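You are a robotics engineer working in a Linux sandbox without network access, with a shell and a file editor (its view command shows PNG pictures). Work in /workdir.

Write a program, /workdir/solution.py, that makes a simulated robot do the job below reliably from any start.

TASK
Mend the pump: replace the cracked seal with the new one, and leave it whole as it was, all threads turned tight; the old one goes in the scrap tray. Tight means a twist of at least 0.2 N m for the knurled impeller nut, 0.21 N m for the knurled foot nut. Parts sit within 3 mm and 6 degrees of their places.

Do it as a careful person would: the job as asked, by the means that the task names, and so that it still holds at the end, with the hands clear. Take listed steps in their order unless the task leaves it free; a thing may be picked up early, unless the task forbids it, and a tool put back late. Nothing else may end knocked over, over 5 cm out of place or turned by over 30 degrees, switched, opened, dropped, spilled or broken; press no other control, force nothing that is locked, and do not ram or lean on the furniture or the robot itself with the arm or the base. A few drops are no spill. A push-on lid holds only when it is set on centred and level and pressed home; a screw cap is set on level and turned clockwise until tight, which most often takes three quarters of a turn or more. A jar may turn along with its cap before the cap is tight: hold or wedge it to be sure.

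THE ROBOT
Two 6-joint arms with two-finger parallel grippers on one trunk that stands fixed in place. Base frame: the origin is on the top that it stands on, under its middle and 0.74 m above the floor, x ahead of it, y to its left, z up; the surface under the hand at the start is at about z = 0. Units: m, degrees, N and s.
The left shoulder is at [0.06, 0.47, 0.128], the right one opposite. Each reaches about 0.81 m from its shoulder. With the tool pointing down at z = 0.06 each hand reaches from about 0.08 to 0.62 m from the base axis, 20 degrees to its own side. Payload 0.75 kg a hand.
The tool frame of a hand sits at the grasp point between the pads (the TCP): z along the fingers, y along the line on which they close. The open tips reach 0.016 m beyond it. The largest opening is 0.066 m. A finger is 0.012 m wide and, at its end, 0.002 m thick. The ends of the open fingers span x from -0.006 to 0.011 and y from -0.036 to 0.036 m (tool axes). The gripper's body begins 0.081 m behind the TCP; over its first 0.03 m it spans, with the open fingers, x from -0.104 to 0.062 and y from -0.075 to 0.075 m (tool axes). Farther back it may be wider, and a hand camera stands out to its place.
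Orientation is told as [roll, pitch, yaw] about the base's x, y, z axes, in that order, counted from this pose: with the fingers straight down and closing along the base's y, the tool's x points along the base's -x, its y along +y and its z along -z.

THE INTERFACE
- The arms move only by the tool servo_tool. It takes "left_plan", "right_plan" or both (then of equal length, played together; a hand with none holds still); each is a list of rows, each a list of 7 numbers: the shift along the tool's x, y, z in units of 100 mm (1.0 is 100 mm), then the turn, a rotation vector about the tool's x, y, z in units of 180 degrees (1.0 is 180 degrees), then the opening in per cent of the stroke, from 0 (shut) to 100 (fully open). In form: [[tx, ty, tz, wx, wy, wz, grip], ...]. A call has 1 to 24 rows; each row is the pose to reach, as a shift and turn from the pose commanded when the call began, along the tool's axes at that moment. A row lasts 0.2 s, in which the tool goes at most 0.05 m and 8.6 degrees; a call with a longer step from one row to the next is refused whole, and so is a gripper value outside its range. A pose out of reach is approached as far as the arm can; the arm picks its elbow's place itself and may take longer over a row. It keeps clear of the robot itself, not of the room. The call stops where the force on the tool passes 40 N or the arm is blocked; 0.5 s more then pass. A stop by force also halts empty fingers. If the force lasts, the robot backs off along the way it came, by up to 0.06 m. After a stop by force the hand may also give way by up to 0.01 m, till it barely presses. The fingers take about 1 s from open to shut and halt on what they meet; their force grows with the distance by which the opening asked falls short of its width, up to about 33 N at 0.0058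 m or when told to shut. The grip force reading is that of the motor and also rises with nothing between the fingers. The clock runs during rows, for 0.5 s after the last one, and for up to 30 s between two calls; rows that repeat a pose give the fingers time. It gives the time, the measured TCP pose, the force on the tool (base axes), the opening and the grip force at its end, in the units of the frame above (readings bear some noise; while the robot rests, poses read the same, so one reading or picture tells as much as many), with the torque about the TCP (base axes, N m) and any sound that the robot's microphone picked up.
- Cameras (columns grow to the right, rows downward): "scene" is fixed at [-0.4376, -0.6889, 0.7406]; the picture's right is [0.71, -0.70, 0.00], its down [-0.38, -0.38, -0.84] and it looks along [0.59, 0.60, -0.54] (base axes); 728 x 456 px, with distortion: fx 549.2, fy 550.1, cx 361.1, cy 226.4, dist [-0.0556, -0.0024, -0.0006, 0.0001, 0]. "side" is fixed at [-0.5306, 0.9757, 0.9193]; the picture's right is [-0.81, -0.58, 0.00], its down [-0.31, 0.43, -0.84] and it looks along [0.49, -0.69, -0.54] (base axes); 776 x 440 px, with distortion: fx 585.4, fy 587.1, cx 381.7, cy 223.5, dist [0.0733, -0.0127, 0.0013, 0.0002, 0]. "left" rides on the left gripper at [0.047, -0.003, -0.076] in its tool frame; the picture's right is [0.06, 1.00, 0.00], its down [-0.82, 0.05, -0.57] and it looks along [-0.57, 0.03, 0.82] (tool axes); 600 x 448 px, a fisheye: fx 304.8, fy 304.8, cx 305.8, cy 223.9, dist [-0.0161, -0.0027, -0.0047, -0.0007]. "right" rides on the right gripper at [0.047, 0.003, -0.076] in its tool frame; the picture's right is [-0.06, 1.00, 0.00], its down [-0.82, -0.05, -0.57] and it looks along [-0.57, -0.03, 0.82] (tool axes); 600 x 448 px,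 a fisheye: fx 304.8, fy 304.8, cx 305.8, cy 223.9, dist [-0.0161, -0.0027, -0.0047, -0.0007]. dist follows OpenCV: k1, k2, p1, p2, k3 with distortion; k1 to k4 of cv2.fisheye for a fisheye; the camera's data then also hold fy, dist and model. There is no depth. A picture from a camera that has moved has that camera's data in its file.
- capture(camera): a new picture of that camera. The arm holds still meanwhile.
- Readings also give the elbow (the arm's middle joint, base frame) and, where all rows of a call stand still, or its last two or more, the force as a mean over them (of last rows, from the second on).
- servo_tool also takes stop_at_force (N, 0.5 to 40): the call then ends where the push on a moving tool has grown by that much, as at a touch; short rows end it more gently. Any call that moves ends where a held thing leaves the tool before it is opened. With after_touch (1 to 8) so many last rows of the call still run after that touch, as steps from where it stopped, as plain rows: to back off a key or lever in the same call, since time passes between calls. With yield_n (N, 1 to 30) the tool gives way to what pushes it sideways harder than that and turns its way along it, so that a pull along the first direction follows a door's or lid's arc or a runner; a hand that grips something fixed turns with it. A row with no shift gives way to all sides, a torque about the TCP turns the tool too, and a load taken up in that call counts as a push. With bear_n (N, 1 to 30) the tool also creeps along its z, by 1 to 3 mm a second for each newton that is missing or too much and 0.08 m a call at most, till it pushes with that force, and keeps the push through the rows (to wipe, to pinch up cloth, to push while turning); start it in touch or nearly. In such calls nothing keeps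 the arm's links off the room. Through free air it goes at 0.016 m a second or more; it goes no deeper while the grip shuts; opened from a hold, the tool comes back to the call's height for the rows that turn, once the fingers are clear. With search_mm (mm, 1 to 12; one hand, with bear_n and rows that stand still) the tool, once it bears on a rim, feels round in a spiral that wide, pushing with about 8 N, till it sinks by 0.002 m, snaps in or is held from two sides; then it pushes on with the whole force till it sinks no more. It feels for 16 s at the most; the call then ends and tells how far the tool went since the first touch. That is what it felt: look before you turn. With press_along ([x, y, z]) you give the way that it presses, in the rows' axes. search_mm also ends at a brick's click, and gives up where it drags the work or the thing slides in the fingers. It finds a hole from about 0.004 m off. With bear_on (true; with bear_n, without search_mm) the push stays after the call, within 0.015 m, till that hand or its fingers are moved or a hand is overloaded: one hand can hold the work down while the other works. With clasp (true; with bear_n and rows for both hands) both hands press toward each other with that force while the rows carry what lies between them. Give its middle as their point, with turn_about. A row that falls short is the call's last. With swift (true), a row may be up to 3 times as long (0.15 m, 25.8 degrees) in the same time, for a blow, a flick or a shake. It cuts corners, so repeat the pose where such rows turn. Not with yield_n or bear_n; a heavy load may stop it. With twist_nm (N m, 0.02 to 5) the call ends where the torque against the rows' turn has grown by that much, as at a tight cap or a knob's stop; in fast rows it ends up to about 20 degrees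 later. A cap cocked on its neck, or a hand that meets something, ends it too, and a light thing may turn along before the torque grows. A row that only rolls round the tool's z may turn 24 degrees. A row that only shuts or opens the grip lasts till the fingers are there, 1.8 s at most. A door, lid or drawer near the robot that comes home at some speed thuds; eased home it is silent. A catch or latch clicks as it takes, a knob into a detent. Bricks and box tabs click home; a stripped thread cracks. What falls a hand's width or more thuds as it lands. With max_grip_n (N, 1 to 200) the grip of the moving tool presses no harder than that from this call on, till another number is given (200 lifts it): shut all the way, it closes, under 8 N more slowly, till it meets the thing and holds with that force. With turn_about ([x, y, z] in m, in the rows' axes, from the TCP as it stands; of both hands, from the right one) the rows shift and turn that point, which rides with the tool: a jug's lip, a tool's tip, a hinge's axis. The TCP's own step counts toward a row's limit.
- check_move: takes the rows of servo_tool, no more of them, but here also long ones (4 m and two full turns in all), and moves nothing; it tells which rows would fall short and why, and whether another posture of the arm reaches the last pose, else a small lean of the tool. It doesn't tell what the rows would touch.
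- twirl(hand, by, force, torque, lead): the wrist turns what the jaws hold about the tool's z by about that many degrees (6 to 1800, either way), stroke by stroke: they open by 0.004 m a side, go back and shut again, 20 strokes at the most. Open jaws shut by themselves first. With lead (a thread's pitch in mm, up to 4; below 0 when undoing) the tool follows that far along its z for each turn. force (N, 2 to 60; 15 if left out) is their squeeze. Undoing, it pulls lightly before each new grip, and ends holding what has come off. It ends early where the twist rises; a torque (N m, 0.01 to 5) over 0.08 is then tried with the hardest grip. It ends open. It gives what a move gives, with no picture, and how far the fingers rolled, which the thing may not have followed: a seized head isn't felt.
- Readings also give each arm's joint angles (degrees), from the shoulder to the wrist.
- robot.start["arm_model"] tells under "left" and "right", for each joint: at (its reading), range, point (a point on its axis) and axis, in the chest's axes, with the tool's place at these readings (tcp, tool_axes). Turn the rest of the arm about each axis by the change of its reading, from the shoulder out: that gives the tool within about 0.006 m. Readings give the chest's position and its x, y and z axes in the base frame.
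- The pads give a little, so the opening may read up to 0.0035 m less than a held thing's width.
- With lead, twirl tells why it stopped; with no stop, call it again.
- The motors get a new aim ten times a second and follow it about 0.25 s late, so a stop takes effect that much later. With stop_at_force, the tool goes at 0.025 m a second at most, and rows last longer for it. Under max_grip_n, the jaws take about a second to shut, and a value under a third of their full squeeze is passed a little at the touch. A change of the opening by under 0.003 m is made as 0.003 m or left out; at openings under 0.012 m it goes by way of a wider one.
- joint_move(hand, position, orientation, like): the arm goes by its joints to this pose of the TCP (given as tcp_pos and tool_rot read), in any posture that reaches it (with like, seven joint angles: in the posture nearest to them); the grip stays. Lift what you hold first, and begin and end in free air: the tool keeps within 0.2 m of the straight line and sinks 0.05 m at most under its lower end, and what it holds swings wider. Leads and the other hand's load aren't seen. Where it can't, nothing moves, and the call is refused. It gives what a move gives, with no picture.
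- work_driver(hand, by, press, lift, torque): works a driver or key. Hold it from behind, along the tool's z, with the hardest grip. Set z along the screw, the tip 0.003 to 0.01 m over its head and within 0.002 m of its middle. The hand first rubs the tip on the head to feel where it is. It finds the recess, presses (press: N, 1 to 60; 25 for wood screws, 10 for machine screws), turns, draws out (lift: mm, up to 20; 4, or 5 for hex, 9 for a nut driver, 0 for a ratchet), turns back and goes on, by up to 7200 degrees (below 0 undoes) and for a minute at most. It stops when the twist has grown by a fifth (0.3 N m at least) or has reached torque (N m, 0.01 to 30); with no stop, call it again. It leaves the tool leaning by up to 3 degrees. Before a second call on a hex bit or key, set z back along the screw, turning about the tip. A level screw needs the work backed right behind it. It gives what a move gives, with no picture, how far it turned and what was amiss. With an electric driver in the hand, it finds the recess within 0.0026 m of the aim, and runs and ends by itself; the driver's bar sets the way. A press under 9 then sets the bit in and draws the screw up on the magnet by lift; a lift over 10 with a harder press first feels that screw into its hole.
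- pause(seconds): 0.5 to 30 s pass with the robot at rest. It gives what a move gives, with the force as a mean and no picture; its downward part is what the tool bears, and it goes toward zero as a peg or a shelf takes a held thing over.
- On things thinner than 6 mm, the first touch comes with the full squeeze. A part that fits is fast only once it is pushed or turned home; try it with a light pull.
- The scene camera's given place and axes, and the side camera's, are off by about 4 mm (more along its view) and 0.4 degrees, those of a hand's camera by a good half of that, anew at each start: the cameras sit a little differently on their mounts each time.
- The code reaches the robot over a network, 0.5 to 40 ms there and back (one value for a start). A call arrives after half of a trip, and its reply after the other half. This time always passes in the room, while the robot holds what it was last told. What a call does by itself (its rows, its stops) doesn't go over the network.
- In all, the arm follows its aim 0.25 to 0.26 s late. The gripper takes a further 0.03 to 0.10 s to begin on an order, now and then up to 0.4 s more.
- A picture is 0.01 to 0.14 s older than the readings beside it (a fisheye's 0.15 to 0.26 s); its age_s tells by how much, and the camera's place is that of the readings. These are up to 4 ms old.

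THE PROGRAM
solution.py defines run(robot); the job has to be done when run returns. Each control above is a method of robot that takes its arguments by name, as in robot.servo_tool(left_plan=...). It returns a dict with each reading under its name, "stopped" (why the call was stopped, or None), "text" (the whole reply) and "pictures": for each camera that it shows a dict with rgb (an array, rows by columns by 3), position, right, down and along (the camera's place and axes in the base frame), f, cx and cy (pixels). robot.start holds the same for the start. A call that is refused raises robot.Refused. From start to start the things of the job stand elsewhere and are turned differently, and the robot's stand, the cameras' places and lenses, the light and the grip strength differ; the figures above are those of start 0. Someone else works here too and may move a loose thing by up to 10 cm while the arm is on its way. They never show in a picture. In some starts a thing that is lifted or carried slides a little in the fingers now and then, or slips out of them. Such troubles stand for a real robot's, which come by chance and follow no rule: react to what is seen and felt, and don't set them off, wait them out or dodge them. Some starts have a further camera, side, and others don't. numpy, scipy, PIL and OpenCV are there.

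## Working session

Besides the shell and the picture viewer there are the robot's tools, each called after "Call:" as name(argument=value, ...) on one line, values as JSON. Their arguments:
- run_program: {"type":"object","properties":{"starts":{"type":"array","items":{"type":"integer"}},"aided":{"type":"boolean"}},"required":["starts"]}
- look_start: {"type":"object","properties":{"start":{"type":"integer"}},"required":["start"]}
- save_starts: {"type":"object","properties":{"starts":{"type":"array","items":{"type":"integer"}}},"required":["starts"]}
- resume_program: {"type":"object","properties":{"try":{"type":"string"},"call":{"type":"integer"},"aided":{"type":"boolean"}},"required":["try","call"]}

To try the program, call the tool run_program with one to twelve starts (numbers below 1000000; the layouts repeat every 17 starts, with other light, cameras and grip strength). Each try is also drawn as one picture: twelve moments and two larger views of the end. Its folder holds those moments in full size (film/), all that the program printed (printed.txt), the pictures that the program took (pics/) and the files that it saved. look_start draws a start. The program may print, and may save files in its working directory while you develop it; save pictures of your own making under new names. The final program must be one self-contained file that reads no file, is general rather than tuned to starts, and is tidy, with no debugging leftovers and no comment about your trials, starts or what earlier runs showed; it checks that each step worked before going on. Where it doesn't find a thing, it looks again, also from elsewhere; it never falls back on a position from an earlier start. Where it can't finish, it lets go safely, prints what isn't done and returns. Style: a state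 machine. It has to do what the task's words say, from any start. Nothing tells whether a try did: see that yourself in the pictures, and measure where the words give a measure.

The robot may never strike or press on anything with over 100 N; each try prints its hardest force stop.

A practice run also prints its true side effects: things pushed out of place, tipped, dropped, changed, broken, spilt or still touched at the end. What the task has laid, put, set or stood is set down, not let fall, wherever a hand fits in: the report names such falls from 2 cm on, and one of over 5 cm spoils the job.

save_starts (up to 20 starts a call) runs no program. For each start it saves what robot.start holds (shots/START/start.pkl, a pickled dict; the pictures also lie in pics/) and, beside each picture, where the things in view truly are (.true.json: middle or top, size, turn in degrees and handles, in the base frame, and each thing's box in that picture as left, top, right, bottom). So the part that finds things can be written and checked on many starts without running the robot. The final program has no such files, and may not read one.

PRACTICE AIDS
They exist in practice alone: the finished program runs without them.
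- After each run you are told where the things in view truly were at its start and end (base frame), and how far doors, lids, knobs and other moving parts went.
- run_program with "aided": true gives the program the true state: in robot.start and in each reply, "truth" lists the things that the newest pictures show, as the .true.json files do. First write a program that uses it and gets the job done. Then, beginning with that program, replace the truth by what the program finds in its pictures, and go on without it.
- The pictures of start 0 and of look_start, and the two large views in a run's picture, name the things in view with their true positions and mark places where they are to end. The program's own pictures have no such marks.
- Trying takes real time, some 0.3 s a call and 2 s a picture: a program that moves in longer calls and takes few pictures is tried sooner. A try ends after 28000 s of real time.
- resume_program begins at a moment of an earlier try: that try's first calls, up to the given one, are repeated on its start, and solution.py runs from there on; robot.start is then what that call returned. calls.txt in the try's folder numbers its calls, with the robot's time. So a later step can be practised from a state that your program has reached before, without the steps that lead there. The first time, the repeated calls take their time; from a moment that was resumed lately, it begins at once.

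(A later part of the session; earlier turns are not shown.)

```bash
cd /workdir && cat src/40_bench.py
```

```text
# ---------------------------------------------------------------- the bench

MARGIN = 0.018       # free space kept round an arm on its way
PINCH_DEPTH = 0.012  # from the TCP to the middle of what the pads hold
PAD_MIDDLE = 0.0025  # how far beside the wrist's axis the pads have their middle
FINGER_TIPS = np.array([(-1.5, 0, 16.5), (8.4, 0, 17.5)]) * MM
LEAN_LIMITS = np.array([-45, 36]) * DEG  # beyond these the palm comes too near the bench
TRAY_FLOOR = 0.008
FAINT = 0.15         # how far short of a clear sighting a faint one may fall
STROKE_TURN = 320 * DEG  # how far the wrist turns a nut with one grip
THREAD_START = 7.5 * MM  # how far above its seat a nut meets its thread
ON_EDGE = [pose(rotation((0, tilt * DEG, 0)), (x * MM, 0, z * MM))  # the impeller, wedged between shaft and wall
           for tilt, x, z in ((70, 9, 130), (86, 13, 133), (-88, 29, 138))]
ELBOW_ROOM = Shape(tubes=[(0, 0, 0, 14, 28, 0)])
GROUND = (PLAN[..., 0] > -0.06) & (PLAN[..., 0] < 0.75) & (np.abs(PLAN[..., 1]) < 0.6)


def around(place, distance):
    return apart(PLAN, place[:2]) < distance


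def grasp(part, place, yaw, pitch=0.0):
    """The tool's pose on a part that lies at this place; yaw and pitch are counted on the part."""
    aside = PAD_MIDDLE * (pitch != 0 or not part.tight)
    tool = place @ pointing_down((0, 0, part.pinch), yaw, pitch) @ shift(-aside, 0, -PINCH_DEPTH)
    return shift(z=max(part.floor(place) + 2.5 * MM - carry(tool, FINGER_TIPS)[:, 2].min(), 0)) @ tool


def leaning(part, pitch):
    """The tilt at which a part held at this pitch is stood down, and the tilt to which it then drops."""
    for rest, slack in np.array([(0, part.topple), (90, 15), (180, 180)]) * DEG:
        tilt = np.clip(pitch - np.sign(pitch) * rest, *LEAN_LIMITS) - pitch
        if abs(abs(tilt) - rest) < slack:
            return tilt, rest


def stance(part, hold):
    """How a held part is stood down by a hand that heads along x: on its foot, else on its side or its head."""
    tool = inverse(hold)
    tilt, _ = leaning(part, pitch_of(tool))
    return part.lying(np.zeros(3), rotation((0, tilt, 0)) @ rotation((0, 0, -yaw_of(tool))))


def end_face(view, part, place):
    """Which end of the part faces the camera, and which end it looks like: 1 the top, -1 the foot, 0 unclear.

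    A seal's top is white, and a nut's top has no hole.
    """
    eye = carry(inverse(place), view.eye) - (0, 0, part.height / 2)
    end = np.sign(eye[2])
    circle = np.array([(np.cos(angle), np.sin(angle), 0) for angle in np.arange(16) * np.pi / 8])
    ring = carry(place, (0.0105 if part.shape is SEAL else 0.0045) * circle + (0, 0, part.height * (end > 0)))
    if abs(eye[2]) < 0.35 * np.linalg.norm(eye) or view.shows(ring).mean() < 0.8:
        return 0, 0
    if part.shape is SEAL:
        colour, beside = view.colour_at(ring), view.colour_at(part.middle(place) + 0.03 * circle)
        lit = 0.5 + 0.4 * max(end * place[2, 2], 0)
        top = colour.min() > 0.7 * colour.max() and colour.sum() > lit * beside.sum()
    else:
        pixels = view.project(ring)
        outward = pixels - pixels.mean(0)
        top = np.median(view.edges_near(pixels, outward / np.linalg.norm(outward, axis=1)[:, None], 3)[1]) < 0.7
    return end, 1 if top else -1


class Bench:
    """Where everything is, and plans that keep an arm clear of it."""

    def __init__(self, arms):
        self.arms = arms
        self.pump = self.tray = self.leaflet = self.handover = None
        self.new_seal, *others = stack()
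        self.old_seal = replace(stack()[0], name="cracked seal", rests=(0, 90), hues=(None, 30))
        self.new_seal.spot = Spot.UNKNOWN
        self.stack = [self.new_seal, *others]
        self.parts = [self.old_seal, *self.stack]

    def place_pump(self, place):
        self.pump = place
        for part in self.mounted():
            part.pose = place @ part.seat

    def mounted(self):
        return [part for part in self.parts if part.spot is Spot.PUMP]

    @property
    def scrapped(self):
        seal = self.old_seal
        return seal.spot is Spot.BENCH and np.all(np.abs(carry(inverse(self.tray), seal.middle(seal.pose)))
                                                  < (0.085, 0.058, 0.035))

    @property
    def due(self):
        """The part that is to go on the pump next, if any."""
        left = [part for part in self.stack if part.spot is not Spot.PUMP or not part.home]
        return left[0] if left and self.scrapped else None

    def astray(self, part):
        """Whether a loose part lies on its side, on its head or on top of something."""
        return (part.spot is Spot.BENCH and not (part is self.old_seal and self.scrapped)
                and (tilt_of(part.pose) > 30 * DEG or part.floor(part.pose) > 0.016))

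    def landmarks(self, but=None):
        """What shows of the pump as it now is."""
        things = [(BODY, self.pump)] + [part.solid for part in self.mounted() if part is not but]
        return things + [(VOLUTE, self.pump)] * all(part.shape is not PLATE for part in self.mounted())

    def solids(self, but=None):
        loose = [part.solid for part in self.parts if part is not but and part.spot in (Spot.PUMP, Spot.BENCH)]
        return [(BODY, self.pump), (LEAD, self.pump), *ROBOT, (TRAY, self.tray), (LEAFLET_FOOT, self.leaflet),
                (LEAFLET_BOARD, self.leaflet @ LEAFLET_LEAN), *loose]

    def hiders(self, but):
        return self.solids(but) + [part.solid for part in self.parts if part.spot is Spot.HAND]

    def fitter(self, part):
        """The arm that works at a part's seat; where both are as near, the one by the tray changes the seal."""
        seat = (self.pump @ part.seat)[:3, 3]
        liking = 0.05 if part.shape is SEAL else -0.05
        return min(self.arms, key=lambda arm: arm.span(seat) + liking * arm.span(self.tray[:3, 3]))

    def deliverer(self, part):
        """The arm that brings a part to where it is to end."""
        if part is self.old_seal:
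            return min(self.arms, key=lambda arm: arm.span(self.tray[:3, 3]))
        return self.fitter(part)

    def clearance(self, arm, tools, opening, load=None, but=None):
        """The least free space round the arm and the points that it carries, at each tool pose."""
        balls = arm.balls(tools, opening)
        above_top = (balls[..., 2] - balls[..., 3])[:, 2 * len(FINGER_BALLS):].min(1)
        if load is not None:
            points = load @ tools[:, :3, :3].transpose(0, 2, 1) + tools[:, None, :3, 3]
            balls = np.hstack([balls, np.pad(points, ((0, 0), (0, 0), (0, 1)))])
        return np.minimum(room(balls.reshape(-1, 4), self.solids(but)).reshape(len(tools), -1).min(1), above_top)

    def route(self, arm, goal, load=None):
        """Poses that take the tool up, across and down to the goal, no higher than is needed."""
        start = arm.tool
        if arm.angles_for(goal) is None:
            raise Trouble(f"the {arm.side} arm does not reach {np.round(goal[:3, 3], 3)}")

        def least(first, last):
            """The least free space on the straight way between two tool poses."""
            ends = [arm.angles if tool is start else arm.angles_for(tool) for tool in (first, last)]
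            if ends[0] is None or ends[1] is None:
                return -1.0
            count = int(apart(last[:3, 3], first[:3, 3]) / 0.015 + abs(ends[1] - ends[0]).max() / (12 * DEG)) + 2
            turns = rotation((0, 0, arm.errors[15])) @ arm.turns(*ends + arm.errors[:6], count)
            tools = np.array([*map(pose, turns, np.linspace(first[:3, 3], last[:3, 3], count))])
            if any(arm.angles_for(tool, spare=DEG) is None for tool in tools[3:-3:4]):
                return -1.0
            return self.clearance(arm, tools, arm.opening, load).min()

        def raised(tool, height, at_foot):
            """The tool pose lifted to this height, and how much less room it has on the way than at the foot."""
            if height < tool[2, 3] + 0.005:
                return tool, 0.0
            top = arm.nearest(shift(z=height - tool[2, 3]) @ tool)
            return top, max(at_foot - 3 * MM - least(tool, top), 0)

        at_start, at_goal = (min(least(tool, tool), MARGIN) for tool in (start, goal))
        if apart(goal[:2, 3], start[:2, 3]) < 0.015 and least(start, goal) > min(at_start, at_goal) - MM:
            return [goal]
        best, way = -np.inf, None
        for height in np.arange(0.09, 0.36, 0.02):
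            (first, lack), (last, more) = raised(start, height, at_start), raised(goal, height, at_goal)
            free = min(least(first, last), MARGIN - lack, MARGIN - more)
            if free > best + MM:
                best, way = free, [first] * (first is not start) + [last] * (last is not goal) + [goal]
            if free >= MARGIN - MM:
                break
        if best < 4 * MM:
            raise Trouble(f"the {arm.side} arm has no free way to {np.round(goal[:3, 3], 3)}")
        return way

    def vantage(self, arm, target, distance, rolled=0.0, load=None):
        """A free tool pose that points at the target, as nearly from above as the arm can; or None."""
        for lean, farther in product(np.array([0, 15, 30, -15, 45]) * DEG, (0, 0.04, 0.08)):
            tool = (pointing_down(target, arm.bearing(target), -lean) @ upright((0, 0, -distance - farther), rolled)
                    @ shift(x=0.2 * distance))
            if (arm.reaches(tool) and self.clearance(arm, tool[None], STROKE, load)[0] > MARGIN + 5 * MM
                    and arm.angles_for(tool) is not None):
                return tool
        return None

    def best_grasp(self, arm, part, place):
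        """The best tool pose for taking a part that lies at this place, and its merit; or None."""
        angles = range(-180, 180, 5 if part.cramped else 10)
        yaws, pitches = np.transpose([*product((90, -90) if part.eared else angles, angles)]) * DEG
        tools = np.array([grasp(part, place, yaw, pitch) for yaw, pitch in zip(yaws, pitches)])
        above, cant = shift(z=0.05) @ tools, np.abs(tools[:, 2, 1])
        rolled = np.abs(wrap(arm.bearing(place[:3, 3]) - np.array([*map(yaw_of, tools)])))
        tilts, rests = np.abs([leaning(part, pitch) for pitch in pitches]).T
        merit = -(0.018 * np.minimum(np.abs(pitches), 60 * DEG) + 0.002 * (pitches != 0) + 0.008 * rests
                  + 0.015 * np.abs(tilts - rests) + 0.004 * tools[:, 2, 2] + 0.001 * rolled + 0.03 * cant)
        if part.hand_yaw is not None:
            merit -= 0.003 * np.minimum(np.abs(wrap(yaws - part.hand_yaw)), 1)
        for tool in (tool for by, tool in part.tried if by is arm):
            merit -= 0.004 + 0.012 * np.exp(-((tools - tool) ** 2).sum((1, 2)) / 0.5)
        chosen = np.flatnonzero((tools[:, 2, 2] < -0.6) & (cant < 0.45) & (rolled < 165 * DEG)
                                & arm.reaches(tools) & arm.reaches(above))
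        if not len(chosen):
            return None
        free = np.minimum(*[self.clearance(arm, at[chosen], part.opening, but=part) for at in (tools, above)])
        merit = merit[chosen] + np.minimum(free, 0.006) + np.minimum(free, 0.014)
        rim = carry(inverse(self.pump) @ place, part.shape.cloud)
        for index in np.argsort(-merit):
            tool = tools[chosen[index]]
            eye = (inverse(self.pump) @ shift(z=0.03) @ tool @ arm.seat)[:3, 3]
            if free[index] > MM and BODY.hides(eye, rim).mean() < 0.3 and arm.angles_for(tool) is not None:
                return tool, merit[index]
        return None

    def _placings(self, arm, part, hold, cell, least):
        """The poses, at one place, in which this arm can set a part down with that much free space round it."""
        turns = np.array([0, 30, -30, 60, -60, 90, -90, 120, -120, 150, -150]) * DEG
        places = np.array([upright(cell, arm.bearing(cell) + turn) for turn in turns]) @ stance(part, hold)
        tools = places @ inverse(hold)
        free = np.minimum(*[self.clearance(arm, shift(z=height) @ tools, part.opening, but=part)
                            for height in (0.015, 0.1)])
        return (place for place in places[arm.reaches(shift(z=0.06) @ tools) & (free > least)]
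                if arm.angles_for(place @ inverse(hold)) is not None)

    def taker(self, part, place):
        """The arm that had best take a part from this place, and its tool's pose; or None."""
        grasps = {arm: found for arm in self.arms if (found := self.best_grasp(arm, part, place))}
        liking = 0.012 if tilt_of(place) < 30 * DEG else 0.003
        arm = max(grasps, key=lambda arm: grasps[arm][1] + liking * (arm is self.deliverer(part)), default=None)
        return arm and (arm, grasps[arm][0])

    def _can_right(self, part, place):
        """Whether a part will be taken from here so as to be turned a quarter nearer to its foot."""
        found = self.taker(part, place)
        return found and tilt_of(part.at_rest(stance(part, inverse(found[1]) @ place))) < tilt_of(place) - 60 * DEG

    def berth(self, part, arms, hold=None, taken=(), margins=(0.03, 0.014)):
        """A pose on the bench, near the pump, where the first arm can set a part down and the last can take it up."""
        level = inverse(grasp(part, np.eye(4), 90 * DEG))
        hold = level if hold is None else hold
        on_foot = tilt_of(part.at_rest(stance(part, hold))) < DEG
        may_roll = tilt_of(stance(part, hold)) > 10 * DEG
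        arms, every = (arms, 2) if on_foot else (arms[:1], 4)
        cells = at_height(PLAN[::every, ::every].reshape(-1, 2), 0.0)
        spans = np.array([arm.span(cells) for arm in arms])
        cost = (apart(cells, self.pump[:3, 3]) + 3 * np.maximum(spans.max(0) - 0.48, 0)
                + 2 * np.maximum(0.12 - cells[:, 0], 0) + 1.5 * np.maximum(0.26 - spans.min(0), 0))
        for _, tool in part.tried:
            cost += apart(cells[:, :2], tool[:2, 3]) < part.radius + 0.03
        solids = [*self.solids(part), *taken]
        gaps = room(as_balls(cells + (0, 0, 0.003), part.shape.bounds[1][0]), solids, 0.1)
        cost -= 3 * gaps * (not on_foot)
        usable = ((cells[:, 0] > part.radius - 0.055 + 0.08 * may_roll) & (np.abs(cells[:, 1]) < 0.55 - part.radius)
                  & (spans.min(0) > 0.24 - 0.06 * on_foot) & (spans.max(0) < 0.56))
        for_fingers = 0.012 * part.small
        choices = sorted((cost[index] - 7 * least, least, index) for least in margins
                         for index in np.flatnonzero(usable & (gaps > least + for_fingers)))
        second_best = None
        for _, least, index in choices:
            if not on_foot or next(self._placings(arms[-1], part, level, cells[index], least), None) is not None:
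                for place in self._placings(arms[0], part, hold, cells[index], least):
                    if room(as_balls(carry(place, part.shape.cloud)), solids).min() > least:
                        if on_foot or self._can_right(part, part.at_rest(place)):
                            return place
                        second_best = place if second_best is None else second_best
        if second_best is None:
            raise Trouble(f"there is no room on the bench for the {part.name}")
        return second_best

    def berth_leaving_room(self, part, arms, hold):
        """A berth that leaves room for the larger parts still to come off, and for the change of seals."""
        kept = [(ELBOW_ROOM, place) for place in (self.new_seal.pose, self.handover) if part.shape is not SEAL]
        larger = [other for other in sorted(self.mounted(), key=lambda other: -other.radius)
                  if not other.small and other.radius > part.radius and self.old_seal.spot is Spot.PUMP]
        for margins in ((0.03, 0.014), (0.014,)):
            taken = list(kept)
            with suppress(Trouble):
                for other in larger:
                    taken.append((other.shape, self.berth(other, [self.fitter(other)], None, taken, margins)))
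                return self.berth(part, arms, hold, taken, margins)
        return self.berth(part, arms, hold, margins=(0.014, 0.008))

    def tray_berth(self, arm, hold):
        """A pose on the tray's floor at which this arm can set the held seal down, or None."""
        for x, y in sorted(product((0, 0.02, -0.02, 0.04, -0.04), (0, 0.015, -0.015)), key=np.linalg.norm):
            for place in self._placings(arm, self.old_seal, hold, carry(self.tray, (x, y, TRAY_FLOOR)), 0.016):
                return place
        return None

    def seating(self, arm, part, hold):
        """The pose on the pump to which this arm can bring the held part, turned as it was if it can; or None."""
        seat = self.pump @ part.seat
        ahead = arm.bearing(seat[:3, 3]) - yaw_of(seat @ inverse(hold))
        if np.pi - tilt_of(hold) > (6 if part.tight else 15) * DEG or abs(arm.opening - part.width) > 3.5 * MM:
            return None
        if part.tight and np.hypot(*hold[:2, 3]) > 3 * MM:
            return None
        if part.tight:
            turns = [ahead + STROKE_TURN / 2]
        elif part.eared:
            turns = [0, np.pi]
        else:
            turns = [0] if abs(wrap(ahead)) < 120 * DEG else []
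            turns += [ahead + turn * DEG for turn in (0, 45, -45, 90, -90, 135, -135)]
        for turn in turns:
            place = seat @ upright((0, 0, 0), turn)
            tools = np.array([shift(z=height) @ place @ inverse(hold) for height in (0, part.entry + 0.016)])
            if (arm.reaches(tools).all() and all(arm.angles_for(tool) is not None for tool in tools)
                    and self.clearance(arm, shift(z=0.008) @ tools, part.opening, but=part).min() > 0):
                return place
        return None

    # -- finding things

    def _fit_near(self, view, part, near, doubt, askew=0.5):
        """Fit a part that lies within about doubt of the pose near, and may tilt by askew degrees."""
        frame = shift(*part.middle(near))
        scale = view.focal[0] / apart(frame[:3, 3], view.eye)
        headed = part.eared or np.sin(tilt_of(near)) > 0.5
        turns = np.arange(-4, 5) * min(doubt / 0.12, 20 * DEG) if headed and askew < 20 else [0]
        ways = np.arange(8) * 45 * DEG
        tilts = askew * DEG * np.c_[np.cos(ways), np.sin(ways)] if askew > 8 else [(0, 0)]
        return view.fit([(part.shape, near)], frame, spread([doubt / MM / 2] * 2 + [3], [askew, askew, 20 * headed]),
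                        self.hiders(part), [np.r_[0, 0, 0, tilt, turn] for tilt, turn in product(tilts, turns)],
                        int(doubt * scale) + 2)

    def _fit_propped(self, view, part, near):
        """Fit a large part that may be propped at any angle, by ever smaller jumps from the best pose so far."""
        jumps = np.random.default_rng(0).normal(size=(30, 20, 6)) * (0, 0, 0.01, 12 * DEG, 12 * DEG, 25 * DEG)
        best = self._fit_near(view, part, near, 0.01)
        for size, guesses in zip(np.linspace(1, 0.3, len(jumps)), jumps):
            place = best.motion @ near
            frame = shift(*part.middle(place))
            fit = view.fit([(part.shape, place)], frame, spread([12, 12, 8], [12, 12, 25]), self.hiders(part),
                           size * guesses, int(0.03 * size * view.focal[0] / apart(frame[:3, 3], view.eye)))
            if fit.quality > best.quality and fit.count > 0.5 * len(part.shape.points):
                best = replace(fit, motion=fit.motion @ best.motion)
            if best.quality > 0.82:
                break
        return best

    def _sighting(self, view, part, near, doubt, may_lean=False):
        """How much better than is needed the part shows within about doubt of the pose near; and its pose there."""
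        best, place = -1.0, near
        trials = (doubt, 0.5, 0), (min(doubt, 0.005), 0.5, 0.03), (doubt, 7, 0.06), (0.01, 28, 0.08)
        for reach, askew, handicap in trials if may_lean else trials[:3]:
            fit = (self._fit_near(view, part, near, reach, askew) if part.small or askew < 20
                   else self._fit_propped(view, part, near))
            merit = fit.quality - part.plain
            if merit - handicap > best and abs(fit.twist[2]) < 0.012 and fit.count > 0.3 * len(part.shape.points):
                best, place = merit, fit.motion @ near
            if best > (0.75 - part.plain if may_lean else 0.1):
                break
        if abs(tilt_of(part.at_rest(place)) - tilt_of(place)) < min(8 * DEG, 3 * MM / part.radius):
            place = part.at_rest(place)
        if part.shape is IMPELLER_NUT:  # its shiny rims do not tell its distance
            ray = part.middle(place) - view.eye
            place = shift(*ray * (part.floor(near) - part.floor(place)) / ray[2]) @ place
        end, look = end_face(view, part, place)
        if part is self.old_seal and look > 0:
            return -1.0, place
        return best, part.flipped(place) if 180 in part.rests and end != look else place

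    def sight(self, view, part, near, doubt):
        """The pose of a part that lies within about doubt of the pose near, or None."""
        merit, place = self._sighting(view, part, near, doubt)
        return place if merit >= 0 else None

    def gone(self, view, part):
        """Whether a view shows well the place where a part was left, and the part is not there."""
        if apart(part.pose[:3, 3], view.eye) > 0.24:
            return False
        fit = self._fit_near(view, part, part.pose, 0.01)
        return fit.count > 0.4 * len(part.shape.points) and fit.support < 0.6 * part.plain

    def on_pin(self, view, part):
        """The pose of a part that has dropped back on its pin, or None."""
        found = []
        for height in np.arange(0, part.entry + MM, 0.004):
            expected = shift(z=height) @ self.pump @ part.seat
            merit, place = self._sighting(view, part, expected, 0.004)
            off = apart(place[:3, 3], expected[:3, 3])
            if merit > -0.1 and off < 0.005 and tilt_of(place) < 10 * DEG and self._has_colour(view, part, place):
                found.append((0.02 * merit - off - 0.1 * height, expected))
        return max(found, key=by_score)[1] if found else None

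    def on_top(self, view, part):
        """The pose of a large part that has come down askew on the pump, or None."""
        merit, place = self._sighting(view, part, shift(z=0.6 * part.entry) @ self.pump @ part.seat, 0.01, True)
        found = [(merit - 0.1, place)]
        if part.shape is IMPELLER:
            found += [self._sighting(view, part, self.pump @ upright((0, 0, 0), yaw * DEG) @ wedged, 0.003)
                      for yaw, wedged in product(range(0, 360, 10), ON_EDGE)]
        return next((place for merit, place in sorted(found, key=by_score, reverse=True)
                     if merit > 0 and self._can_lie(part, place) and self._has_colour(view, part, place)), None)

    def perches(self, part):
        """Points on the bench, and on top of what stands on it, to which the part may have been moved or dropped."""
        cells = PLAN[::5, ::5][GROUND[::5, ::5]]
        highest = np.clip(part.floor(part.pose) + 0.012, 0.012, 0.16)
        columns = np.stack([at_height(cells, height) for height in np.arange(MM, highest, 2 * MM)], 1)
        free = room(as_balls(columns.reshape(-1, 3)), self.solids(part), MM).reshape(columns.shape[:2]) > 0
        tops = columns[free & ~np.pad(free, ((0, 0), (1, 0)))[:, :-1]] - (0, 0, MM)
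        too_small = [other.solid for other in self.parts if other.small and other.spot is Spot.BENCH]
        return tops[room(as_balls(tops), [(LEAFLET_BOARD, self.leaflet @ LEAFLET_LEAN), *ROBOT, *too_small]) > 0.008]

    def shown(self, view, part, perches):
        middles = perches + (0, 0, part.height / 2)
        return view.shows(middles, self.hiders(part)) & (apart(middles, view.eye) < 0.3)

    def find(self, view, part, perches, hints=()):
        """Where the part seems to lie, near one of these points or hinted poses.

        It gives (merit, pose), best first; a merit below 0 is a faint sighting.
        """
        busy = view.sample(cv2.GaussianBlur(view.busy, (0, 0), 12), view.project(perches + (0, 0, part.height / 2)))
        hiders, guesses = self.hiders(part), [(1.0, hint) for hint in hints]
        for perch, rest in product(perches[(busy > 0.03) & self.shown(view, part, perches)],
                                   part.rests if part.handled else [0]):
            turns = range(-84, 90, 12) if part.eared else range(0, 360, 18) if rest % 180 else [0]
            places = [part.lying(perch, rotation((0, 0, yaw_of(part.pose) + turn * DEG)) @ rotation((0, rest * DEG, 0)))
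                      for turn in turns]
            trials = [(*view.agreement((part.shape, place), hiders, 0.015), place) for place in places]
            score, motion, place = max(trials, key=by_score)
            if score > 0.25:
                guesses.append((score - 0.3 * self._clutter(view, part, motion @ place), motion @ place))
        found = []
        for rank, (_, guess) in enumerate(sorted(guesses, key=by_score, reverse=True)[:24]):
            if sum(apart(part.middle(guess), tool[:3, 3]) < 0.03 for _, tool in part.tried) < 3:
                propped = part.handled and room(as_balls(carry(guess, part.shape.cloud)), hiders).min() < 0.008
                merit, place = self._sighting(view, part, guess, 0.005, may_lean=propped and (part.small or rank < 5))
                merit += part.plain - np.interp(self._clutter(view, part, place), (0, 0.3), (0.55, 0.78))
                if (merit > -FAINT and (part.handled or tilt_of(place) < DEG) and self._can_lie(part, place)
                        and self._has_colour(view, part, place)):
                    found.append((merit, place))
        found.sort(key=by_score, reverse=True)
        return [(merit, place) for index, (merit, place) in enumerate(found)
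                if all(apart(part.middle(place), part.middle(better)) > 0.03 for _, better in found[:index])]

    def _clutter(self, view, part, place):
        """The share of a part's outline that has something else than the bare bench close behind it."""
        _, pixels, normals = view.outline([(part.shape, place)], self.hiders(part))
        behind = view.on_level(np.vstack([pixels + 5 * normals, pixels - 5 * normals]), 0.0)
        return np.sum(~view.shows(behind, self.hiders(part))) / (len(behind) + 1)

    def _can_lie(self, part, place):
        """Whether a part at this pose would be neither inside anything nor in mid-air."""
        gaps = room(as_balls(part.core(place)), self.solids(part))
        return np.mean(gaps < -0.5 * MM) < 0.15 and min(gaps.min(), part.floor(place)) < 0.016

    def _has_colour(self, view, part, place):
        shown = part.core(place)[view.shows(part.core(place), self.hiders(part))]
        if not len(shown):
            return False
        hue, saturation, _ = cv2.cvtColor(np.float32([[view.colour_at(shown) / 255]]), cv2.COLOR_RGB2HSV)[0, 0]
        return any(saturation < 0.3 if its is None else saturation > 0.22 and abs(hue - its) < 15 for its in part.hues)
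```

```bash
cd /workdir && cat src/50_job.py
```

```text
# ---------------------------------------------------------------- the job

LEAD_OF_THREAD = 1.25 * MM
LOOK_HEIGHT = 0.048  # a hand stops this far over the bench, above the tallest part, to look
OVER_PINS = 0.168    # a height that is clear of the studs and the shaft
GUARD = 28           # the push at which a descent into the parts' level is stopped


class State(Enum):
    SURVEY = auto()
    CHOOSE = auto()
    SEARCH = auto()
    UNSCREW = auto()
    LIFT_OFF = auto()
    FETCH = auto()
    DELIVER = auto()
    PARK = auto()
    SCRAP = auto()
    FIT = auto()
    SCREW_DOWN = auto()
    TIGHTEN = auto()
    CHECK = auto()
    RECOVER = auto()
    GIVE_UP = auto()
    WITHDRAW = auto()
    DONE = auto()


PATIENCE = {State.SURVEY: 4, State.UNSCREW: 5, State.SEARCH: 8, State.FETCH: 20, State.CHOOSE: 99, State.DELIVER: 99}


class Job:
    """The state machine. Each state is the method of its name, and gives the next state."""

    def __init__(self, robot):
        self.robot = robot
        self.arms = [Arm(robot, side) for side in ("left", "right")]
        self.rests = {arm: arm.nearest(pointing_down((0.3, arm.shoulder[1], max(arm.tool[2, 3], 0.32)), 0))
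                      for arm in self.arms}
        self.bench = Bench(self.arms)
        self.arm, self.part, self.hold = self.arms[0], None, None
        self.state, self.visits, self.bumps = State.SURVEY, Counter(), 0

    def step(self):
        state = self.state
        self.visits[state, self.part] += 1
        try:
            if self.visits[state, self.part] > PATIENCE.get(state, 12) or state is State.CHOOSE and self.bumps > 8:
                self.state = State.GIVE_UP
            else:
                self.state = getattr(self, state.name.lower())()
        except (Trouble, Bump, self.robot.Refused, ValueError, cv2.error) as trouble:
            print(f"{state.name.lower()}: {trouble}")
            self.bumps += isinstance(trouble, Bump)
            self.state = {State.GIVE_UP: State.WITHDRAW, State.WITHDRAW: State.DONE}.get(state, State.RECOVER)

    # -- small steps

    @property
    def holding(self):
        return self.part is not None and self.part.spot is Spot.HAND

    def load(self):
        """The held part as a solid, if there is one."""
        return [(self.part.shape, self.arm.tool @ self.hold)] if self.holding else []

    def use(self, arm):
        if arm is not self.arm:
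            self.travel(self.rests[self.arm])
            self.arm = arm

    def travel(self, goal):
        load = carry(self.hold, self.part.shape.cloud) if self.holding else None
        for waypoint in self.bench.route(self.arm, goal, load):
            self.arm.move(waypoint)
            if self.holding:
                self.feel_grip()

    def rise(self, height, turn=np.eye(4)):
        """Go straight up; where the robot's own body is in the way, draw back along the fingers instead."""
        arm = self.arm
        if arm.tool[2, 3] < 0.3:
            try:
                arm.push(arm.nearest(shift(z=height) @ turn @ arm.tool))
            except Trouble:
                arm.push(arm.nearest(arm.tool @ shift(z=-0.025)))

    def lift_clear(self):
        """Raise the held part a little, or over the pins if it is on the pump; ears are levelled, lest they bind."""
        part, place = self.part, self.arm.tool @ self.hold
        if apart(place[:3, 3], carry(self.bench.pump, (0, 0, 0.135))) < 0.075:
            level = part.at_rest(place) if part.eared else place
            self.rise(max(OVER_PINS - part.floor(place), 0.025), level @ inverse(place))
        else:
            self.rise(0.025)

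    def look(self):
        view = self.arm.look()
        if self.holding:
            self.part.pose = self.arm.tool @ self.hold
        return view

    def look_at(self, target, distance, rolls=(0, 60, -60, 120, -120)):
        """A picture of the target from the first of these wrist rolls that is free, or None."""
        load = carry(self.hold, self.part.shape.cloud) if self.holding else None
        for rolled in rolls:
            tool = self.bench.vantage(self.arm, target, distance, rolled * DEG, load)
            if tool is not None:
                self.travel(tool)
                return self.look()
        return None

    def take_bearings(self, view, but=None):
        """Correct the arm's pose from the pump in this view."""
        hiding = ROBOT + self.load() + ([but.solid] if but else [])
        if not any(self.arm.learn_place(view, self.bench.landmarks(but), hiding, wide) for wide in (False, True)):
            raise Trouble("the pump does not look as it should")

    def feel_grip(self):
        if self.arm.opening < self.part.width / 3:
            raise Trouble(f"the {self.part.name} has left the fingers")

    def see_grip(self, view):
        """Find how the part lies in the fingers, where it may have slid."""
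        tool = self.arm.tool
        held, pinch = [(self.part.shape, tool @ self.hold)], tool @ shift(z=PINCH_DEPTH)
        turn = 1.5 * self.part.eared
        fit = view.fit(held, pinch, spread([1.2, 0.7, 1.2], [0.7, 1.5, turn]), search=8)
        slides = [np.array([0, 0, depth * MM, 0, tilt * DEG, yaw * DEG])
                  for depth, tilt, yaw in product((0, 4, 8), (0, 8, -8, 16, -16), {0, 4 * turn, -4 * turn})]
        slid = view.fit(held, pinch, spread([4, 0.8, 5], [1, 10, 2 * turn]), guesses=slides, search=22)
        if slid.support > fit.support + 0.12:
            fit = slid
        if fit.support > self.part.plain - 0.15:
            self.part.pose = fit.motion @ tool @ self.hold
            self.hold = inverse(tool) @ self.part.pose

    def take(self, tool, **bounds):
        """Shut the fingers on the part with the tool at this pose."""
        self.arm.settle(tool, **bounds)
        self.hold = inverse(self.arm.tool) @ self.part.pose
        self.hold[1, 3], self.part.handled = 0, True
        self.arm.set_opening(0)
        if abs(self.arm.opening - self.part.width) > 3.5 * MM:
            raise Trouble(f"the fingers do not close on the {self.part.name}")
        self.part.hunt, self.part.cramped = None, False

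    def let_go(self):
        self.arm.set_opening(self.part.opening)

    def reach_over(self, rolled):
        """Bring the open hand over a part on the pump; the tool's pose for taking it."""
        part = self.part
        self.use(self.bench.fitter(part))
        self.let_go()
        yaw = wrap(self.arm.bearing(part.pose[:3, 3]) - rolled - yaw_of(part.pose))
        part.hand_yaw = np.sign(yaw) * 90 * DEG if part.eared else yaw
        tool = grasp(part, part.pose, part.hand_yaw)
        self.travel(shift(z=max(0.025, 0.172 - tool[2, 3])) @ tool)
        self.take_bearings(self.arm.look(), but=None if part.home else part)
        return tool

    def grip_nut(self, rolled, off_centre=0.0):
        """Take a fresh grip on the nut, with the wrist rolled back to this angle."""
        arm, place = self.arm, self.part.pose[:3, 3]
        if arm.grip == 0:
            self.let_go()
        if abs(rolled - arm.rolled) > 5 * DEG:
            arm.roll(rolled - arm.rolled)
        self.take(grasp(self.part, upright(place), yaw_of(arm.tool)) @ shift(x=-off_centre), across=1.2 * MM,
                  along=1.5 * MM, turn=2 * DEG, tries=4)

    def turn_nut(self, angle, **options):
        """Turn the held nut along its thread; how far it went."""
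        before = self.arm.rolled
        self.arm.roll(angle, LEAD_OF_THREAD, **options)
        turned = self.arm.rolled - before
        self.part.pose = shift(z=-LEAD_OF_THREAD * turned / (2 * np.pi)) @ self.part.pose
        self.part.pose[2, 3] = max(self.part.pose[2, 3], self.part.seat[2, 3])
        self.feel_grip()
        return turned

    def nut_is_free(self):
        """Pull lightly, and on till there is resistance: a nut that is off its thread comes along."""
        arm, start = self.arm, self.arm.tool
        for height in (0.006, 0.009, 0.012):
            arm.push(shift(z=height) @ start)
            if arm.tool[2, 3] > start[2, 3] + 0.003 or arm.force[2] < -2 * FREE_FORCE:
                break
        return arm.tool[2, 3] > start[2, 3] + 0.003

    def twist(self):
        self.arm.wait()
        return self.arm.torque[2]

    def peer(self, target, distance, attempt):
        """A picture of a place, with the nearer hand if both are free and from a side that varies; or None."""
        with suppress(Trouble):
            if not self.holding:
                self.use(min(self.arms, key=lambda arm: arm.span(target) - 0.12 * (arm is self.arm)))
                self.arm.set_opening(STROKE)
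            return self.look_at(target, distance, np.roll([0, 90, -90, 150, -45, 45], -attempt))
        return None

    def locate(self, part, looks):
        """Look for a lost part, outward from where it last was, till two views agree on it; whether they do."""
        bench, seat = self.bench, self.bench.pump @ part.seat
        part.home = False
        if part.hunt is None:
            perches = bench.perches(part)
            part.hunt = Hunt(perches, np.exp(-apart(perches[:, :2], part.pose[:2, 3]) / 0.1))
            over_pin = apart(part.pose[:2, 3], seat[:2, 3]) < 0.05 and part.floor(part.pose) > seat[2, 3] - 0.02
            for view in filter(None, (self.peer(part.middle(seat), 0.08, attempt) for attempt in range(3 * over_pin))):
                for finder, spot in ((bench.on_pin, Spot.PUMP), (bench.on_top, Spot.BENCH))[:2 - part.small]:
                    if (seen := finder(view, part)) is not None:
                        part.pose, part.spot = seen, spot
                        return True
        perches, chance = part.hunt.perches, part.hunt.chance
        nearness = np.exp(-cdist(perches, perches, "sqeuclidean") / 0.04 ** 2)
        for attempt in range(looks):
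            best = np.argmax(nearness @ chance / np.sqrt(nearness.sum(1)))
            chance *= 1 - 0.5 * nearness[best]
            view = self.peer(perches[best], 0.15, attempt)
            if view is None:
                continue
            chance[bench.shown(view, part, perches)] *= 0.15
            for merit, place in bench.find(view, part, perches)[:3]:
                if merit >= 0 and self.confirm(part, part.middle(place), attempt + 1, [place]):
                    return True
                part.hunt.glimpses.append(part.middle(place))
        return False

    def confirm(self, part, middle, attempt, hints=()):
        """Whether a lost part shows in a closer look; with no hint, showing faintly at the very same place will do."""
        view, perches = self.peer(middle, 0.08, attempt), part.hunt.perches
        for merit, seen in self.bench.find(view, part, perches[apart(perches, middle) < 0.04], hints) if view else []:
            if merit >= 0 or not hints and apart(part.middle(seen), middle) < 0.008:
                part.pose, part.spot, part.hand_yaw = seen, Spot.BENCH, None
                return True
        return False

    def revisit(self, part, looks):
        """Look again where a lost part has most often seemed to be; whether it is there."""
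        glimpses = part.hunt.glimpses
        for attempt in range(min(looks, len(glimpses))):
            likeliest = glimpses.pop(np.argmax((cdist(glimpses, glimpses) < 0.008).sum(1)))
            if self.confirm(part, likeliest, attempt):
                return True
        return False

    def watch(self, view):
        """See that the parts that were laid down near the hand are still there."""
        for part in self.bench.parts:
            if part.spot is Spot.BENCH and part is not self.part and self.bench.gone(view, part):
                part.spot = Spot.UNKNOWN
                self.locate(part, 5)
                raise Trouble(f"the {part.name} is not where it was")

    def set_down(self, place):
        """Stand the held part on something, by touch, and see that it stays there."""
        arm, part = self.arm, self.part
        part.tried.append((arm, place @ inverse(self.hold)))
        self.travel(shift(z=LOOK_HEIGHT) @ place @ inverse(self.hold))
        view = self.look()
        self.see_grip(view)
        self.watch(view)
        tool = place @ inverse(self.hold)
        arm.move(shift(z=0.009) @ tool, stop_at_force=GUARD)
        arm.settle(shift(z=0.007) @ tool, across=2 * MM, along=3 * MM, tries=2)
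        if not arm.lower(shift(z=-0.016) @ tool) or arm.tool[2, 3] > tool[2, 3] + 0.009:
            raise Trouble(f"the {part.name} does not come to rest where it should")
        self.let_go()
        felt = part.at_rest(arm.tool @ self.hold)
        off_level = part.floor(felt) - part.floor(place)
        part.pose = shift(z=np.clip(off_level, -2 * MM, 2 * MM) - off_level) @ felt
        part.spot, part.tried = Spot.BENCH, []
        self.rise(0.045)
        seen = self.bench.sight(self.look(), part, part.pose, 0.012)
        if seen is None:
            part.spot = Spot.UNKNOWN
        else:
            part.pose, part.hand_yaw = seen, yaw_of(inverse(seen) @ arm.tool)

    def overview(self):
        """Learn how the camera sits on the hand; views of the bench from high up, the last from the rest."""
        arm, views = self.arm, []
        place = np.array([0.22, 0.4 * arm.shoulder[1], self.rests[arm][2, 3]])
        arm.move(arm.nearest(pointing_down(place, arm.bearing(place))))
        for opening in (STROKE / 2, STROKE):
            arm.set_opening(opening)
            arm.learn_seat()
        views.append(arm.look())
        arm.move(self.rests[arm])
        return [*views, arm.look()]

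    def calibrate(self):
        """Learn the arm's true pose from views of the pump; those views."""
        arm, views = self.arm, []
        for rolled, distance, x, y in ((0, 0.14, 0, 0), (-80, 0.11, 0.04, 0.05), (-150, 0.09, 0.03, -0.05),
                                       (0, 0.08, 0, 0.07), (80, 0.11, -0.03, -0.05), (150, 0.09, 0, 0.03)):
            view = self.look_at(carry(self.bench.pump, (x, y, 0.15)), distance, [rolled])
            if view and arm.learn_place(view, self.bench.landmarks(), ROBOT, wide=len(views) < 3):
                views.append(view)
        if len(views) < 3:
            raise Trouble(f"the {arm.side} hand does not get a good view of the pump")
        return views

    def refind(self, place, marks, shape, at, target):
        """The pose of the tray or the leaflet, from a close look where it was last seen; None if it is not there."""
        view = self.look_at(carry(place, target), 0.16)
        if view is None:
            return place
        found, score = match([view], marks, around(place[:3, 3], 0.14))
        if score < 0.25:
            return None
        turns = [np.r_[np.zeros(5), turn * DEG] for turn in range(-14, 15, 2)]
        fits = [(view.fit([(shape, near @ at)], near, spread([10, 10, 1.5], [0.3, 0.3, 8]),
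                          self.bench.landmarks() + self.load(), turns, 20), near) for near in (place, found)]
        fit, near = max(fits, key=lambda pair: pair[0].support)
        found = fit.motion @ near if fit.support > 0.55 else found
        return upright((*found[:2, 3], 0), yaw_of(found))

    def refind_tray(self):
        found = self.refind(self.bench.tray, TRAY_MARKS, TRAY, np.eye(4), (0, 0, 0.03))
        if found is None:
            self.bench.tray = match(self.room_views(), TRAY_MARKS, GROUND)[0]
            raise Trouble("the scrap tray is not where it was")
        self.bench.tray = found

    def room_views(self):
        return [View(self.robot.capture(camera=name)["pictures"][name])
                for name in self.robot.start["pictures"] if name not in ("left", "right")]

    # -- the states

    def survey(self):
        """Find the pump, the tray and the leaflet, and calibrate both arms on the pump."""
        bench, views = self.bench, self.room_views()
        for self.arm in self.arms:
            self.arm.move(self.rests[self.arm])
        for self.arm in self.arms:
            views += self.overview()
        pump, score = match(views, PUMP_MARKS, GROUND)
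        if score < 0.5:
            raise Trouble("the pump is not in sight")
        bench.place_pump(pump)
        bench.tray = match(views, TRAY_MARKS, GROUND)[0]
        bench.leaflet = match(views, LEAFLET_MARKS, GROUND)[0]
        near, far = sorted(self.arms, key=lambda arm: arm.span(pump[:3, 3]))
        self.arm, close_views = near, []
        for arm in (near, far):
            self.use(arm)
            close_views += self.calibrate()
            if arm is near:
                motion = arm.shed_stand()
                bench.place_pump(motion @ bench.pump)
                for view in close_views:
                    view.pose, view.hand = motion @ view.pose, motion @ view.hand
            if arm is min(self.arms, key=lambda arm: arm.span(bench.leaflet[:3, 3])):
                closer = self.refind(bench.leaflet, LEAFLET_MARKS, LEAFLET_BOARD, LEAFLET_LEAN, (0, -0.1, 0.1))
                bench.leaflet = bench.leaflet if closer is None else closer
            if arm is min(self.arms, key=lambda arm: arm.span(bench.tray[:3, 3])):
                self.refind_tray()
        seal = bench.new_seal
        seal.pose = bench.pump
        perches = bench.perches(seal)
        for place in (place for view in close_views for merit, place in bench.find(view, seal, perches) if merit >= 0):
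            seal.pose, seal.spot = place, Spot.BENCH
            break
        return State.CHOOSE

    def choose(self):
        """Pick the part to deal with next: any that is lost or astray, then down the stack and up again."""
        bench = self.bench
        for self.part in bench.parts:
            if self.part.spot is Spot.UNKNOWN:
                return State.SEARCH
        if bench.handover is None:
            bench.handover = bench.berth(bench.old_seal, self.arms)
        for self.part in bench.parts:
            if bench.astray(self.part):
                return State.FETCH
        if bench.old_seal.spot is Spot.PUMP:
            self.part = bench.mounted()[-1]
            return State.UNSCREW if self.part.tight else State.LIFT_OFF
        self.part = bench.due if bench.scrapped else bench.old_seal
        if self.part is None:
            return State.WITHDRAW
        if self.part.spot is Spot.BENCH:
            return State.FETCH
        return State.SCREW_DOWN if self.part.tight else State.LIFT_OFF

    def search(self):
        if any(self.locate(self.part, 15) or self.revisit(self.part, 5) for _ in range(2)):
            return State.CHOOSE
        print(f"search: the {self.part.name} is nowhere to be seen")
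        return State.GIVE_UP

    def unscrew(self):
        """Turn a nut off its thread, stroke by stroke."""
        part = self.part
        self.reach_over(STROKE_TURN / 2)
        part.home = False
        for _ in range(16):
            self.grip_nut(STROKE_TURN / 2)
            broken = 0.0
            if part.pose[2, 3] < part.seat[2, 3] + 0.5 * MM:
                broken = self.turn_nut(-35 * DEG)
                if self.twist() < -0.2:
                    continue
            self.turn_nut(-STROKE_TURN - broken)
            if part.pose[2, 3] > part.seat[2, 3] + THREAD_START - 1.2 * MM and self.nut_is_free():
                part.spot = Spot.HAND
                self.rise(0.012)
                self.feel_grip()
                return State.DELIVER
            part.pose[2, 3] = min(part.pose[2, 3], part.seat[2, 3] + THREAD_START)
        raise Trouble(f"the {part.name} does not come off")

    def lift_off(self):
        """Draw a part straight up off its pin."""
        part = self.part
        self.take(self.reach_over(0.0))
        part.spot, part.home = Spot.HAND, False
        self.arm.push(shift(z=part.seat[2, 3] + part.entry + 0.01 - part.pose[2, 3]) @ part.pose @ inverse(self.hold))
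        self.feel_grip()
        return State.DELIVER

    def fetch(self):
        """Take a part up from the bench, with the arm that will need it if that one has a good grasp."""
        bench, part = self.bench, self.part
        for part.cramped in (False, True):
            if found := bench.taker(part, part.pose):
                break
        else:
            part.spot, part.tried = Spot.UNKNOWN, part.tried + [(None, part.pose)]
            raise Trouble(f"no hand gets at the {part.name}")
        (arm, tool), planned_for = found, part.pose
        self.use(arm)
        part.tried.append((self.arm, tool))
        self.let_go()
        self.travel(shift(z=LOOK_HEIGHT) @ tool)
        for doubt, height in ((0.022, 0.022), (0.005, 0.003)):
            view = self.look()
            seen = bench.sight(view, part, part.pose, doubt)
            if seen is None:
                part.spot = Spot.UNKNOWN
                raise Trouble(f"the {part.name} is not where it was")
            tool, part.pose = seen @ inverse(part.pose) @ tool, seen
            change = difference(seen, planned_for)
            if np.linalg.norm(change[:2]) > 0.01 or np.linalg.norm(change[3:]) > 20 * DEG:
                part.tried.pop()
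                return State.FETCH
            self.watch(view)
            self.arm.move(shift(z=height) @ tool, stop_at_force=GUARD)
        self.take(tool)
        part.spot, part.tried = Spot.HAND, []
        self.lift_clear()
        self.feel_grip()
        return State.DELIVER

    def deliver(self):
        """Decide where the held part goes; one that this hand cannot bring there is put down for a fresh grasp."""
        bench, part = self.bench, self.part
        if part is bench.old_seal:
            return State.PARK if bench.tray_berth(self.arm, self.hold) is None else State.SCRAP
        if part is not bench.due or bench.seating(self.arm, part, self.hold) is None:
            return State.PARK
        return State.FIT

    def park(self):
        bench, part = self.bench, self.part
        self.set_down(bench.berth_leaving_room(part, [self.arm, bench.deliverer(part)], self.hold))
        return State.CHOOSE

    def scrap(self):
        self.refind_tray()
        place = self.bench.tray_berth(self.arm, self.hold)
        if place is None:
            return State.PARK
        self.set_down(place)
        self.refind_tray()
        return State.CHOOSE

    def fit(self):
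        """Line the held part up over its pin by sight, and lower it by touch."""
        arm, part = self.arm, self.part
        seat = self.bench.seating(arm, part, self.hold)

        def above(height):
            return shift(z=height) @ seat @ inverse(self.hold)

        self.travel(above(part.entry + 0.016))
        for gap in (0.008, 0.003):
            view = self.look()
            self.see_grip(view)
            if self.bench.seating(arm, part, self.hold) is None:
                raise Trouble(f"the {part.name} has slid in the fingers")
            self.take_bearings(view)
            arm.settle(above(part.entry + gap), across=0.3 * MM if gap < 0.005 else MM, along=1.8 * MM)
        if part.tight:
            arm.lower(above(0.0))
        else:
            if arm.lower(above(part.entry - 0.008)) or arm.lower(above(0.008), step=7 * MM):
                raise Trouble(f"the {part.name} misses its pin")
            arm.lower(above(-0.01))
        place = arm.tool @ self.hold
        if place[2, 3] - seat[2, 3] > (THREAD_START if part.tight else 0) + 0.0035:
            raise Trouble(f"the {part.name} does not go down")
        part.pose, part.spot = seat, Spot.PUMP
        if part.tight:
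            part.pose = shift(z=THREAD_START) @ seat
            return State.SCREW_DOWN
        return State.CHECK

    def screw_down(self):
        """Start a nut on its thread under a light push, and run it down till it bears."""
        arm, part = self.arm, self.part
        if arm.grip > 0:
            self.reach_over(-STROKE_TURN / 2)
            self.grip_nut(-STROKE_TURN / 2)
            arm.lower(shift(z=-0.007) @ arm.tool)
        turned = self.turn_nut(STROKE_TURN, twist_nm=0.15)
        if not arm.stopped and self.nut_is_free():
            part.spot = Spot.HAND
            raise Trouble(f"the {part.name} does not catch its thread")
        while not arm.stopped:
            if turned > 9 * 2 * np.pi:
                raise Trouble(f"the {part.name} does not come to bear")
            self.grip_nut(-STROKE_TURN / 2)
            turned += self.turn_nut(STROKE_TURN, twist_nm=0.15)
        return State.TIGHTEN

    def tighten(self):
        """Turn the nut on in small steps till the twist is well over what it needs."""
        arm, part = self.arm, self.part
        self.let_go()
        arm.roll(-40 * DEG - arm.rolled)
        arm.roll(8 * DEG, 0)
        friction, peak = self.twist(), 0.0
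        for reserve in (1.35, 1.3, 1.2, 1.1):
            self.grip_nut(-32 * DEG, off_centre=2 * MM)
            for _ in range(10):
                self.turn_nut(3 * DEG)
                peak = max(peak, arm.torque[2] - friction)
                if peak > 1.55 * part.tight:
                    break
            if peak > reserve * part.tight:
                print(f"{part.name}: tightened to {peak:.2f} N m")
                return State.CHECK
        raise Trouble(f"the {part.name} takes only {peak:.2f} N m")

    def check(self):
        """Let go, and see that the part sits in its place."""
        part = self.part
        self.let_go()
        self.rise(max(0.03, 0.18 - self.arm.tool[2, 3]))
        view = self.arm.look()
        self.take_bearings(view, but=part)
        fit = view.fit([part.solid], part.pose, spread([1, 1, 3], [2, 2, 2 * part.eared]), self.bench.landmarks(part),
                       [np.array([0, 0, height * MM, 0, 0, 0]) for height in (0, 4, 8)], 5)
        part.pose = fit.motion @ part.pose
        seat = self.bench.pump @ part.seat
        if fit.support < part.plain - 0.2 or apart(part.pose[:3, 3], seat[:3, 3]) > 0.003:
            raise Trouble(f"the {part.name} does not sit in its place")
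        part.pose, part.home = upright((*part.pose[:2, 3], seat[2, 3]), yaw_of(part.pose)), True
        return State.CHOOSE

    def recover(self):
        """Get the hand free, with the part if it still has it."""
        arm, part = self.arm, self.part
        arm.wait()
        if self.bench.new_seal.pose is None:
            arm.move(arm.nearest(shift(z=self.rests[arm][2, 3] - arm.tool[2, 3]) @ arm.tool))
            arm.move(self.rests[arm])
            return State.SURVEY
        if self.holding and arm.opening > part.width / 3:
            self.lift_clear()
            return State.DELIVER
        if part is not None and arm.grip == 0:
            if arm.opening < part.width - 3.5 * MM:
                part.pose, part.spot = arm.tool @ self.hold, Spot.UNKNOWN
            self.let_go()
        self.rise(0.03)
        return State.CHOOSE

    def give_up(self):
        if self.holding:
            self.recover()
        if self.holding:
            self.park()
        return State.WITHDRAW

    def withdraw(self):
        if self.arm.grip == 0 and not self.holding:
            self.let_go()
        if self.bench.pump is not None:
            self.travel(self.rests[self.arm])
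        return State.DONE

    def undone(self):
        bench = self.bench
        return ["the cracked seal is not in the scrap tray"] * (not bench.scrapped) + [
            f"the {part.name} is not {'tight' if part.tight else 'seated'} in its place"
            for part in bench.stack if part.spot is not Spot.PUMP or not part.home]


def run(robot):
    job = Job(robot)
    while job.state is not State.DONE:
        job.step()
    print("Not done: " + "; ".join(job.undone()) if job.undone() else "The pump is mended.")
```

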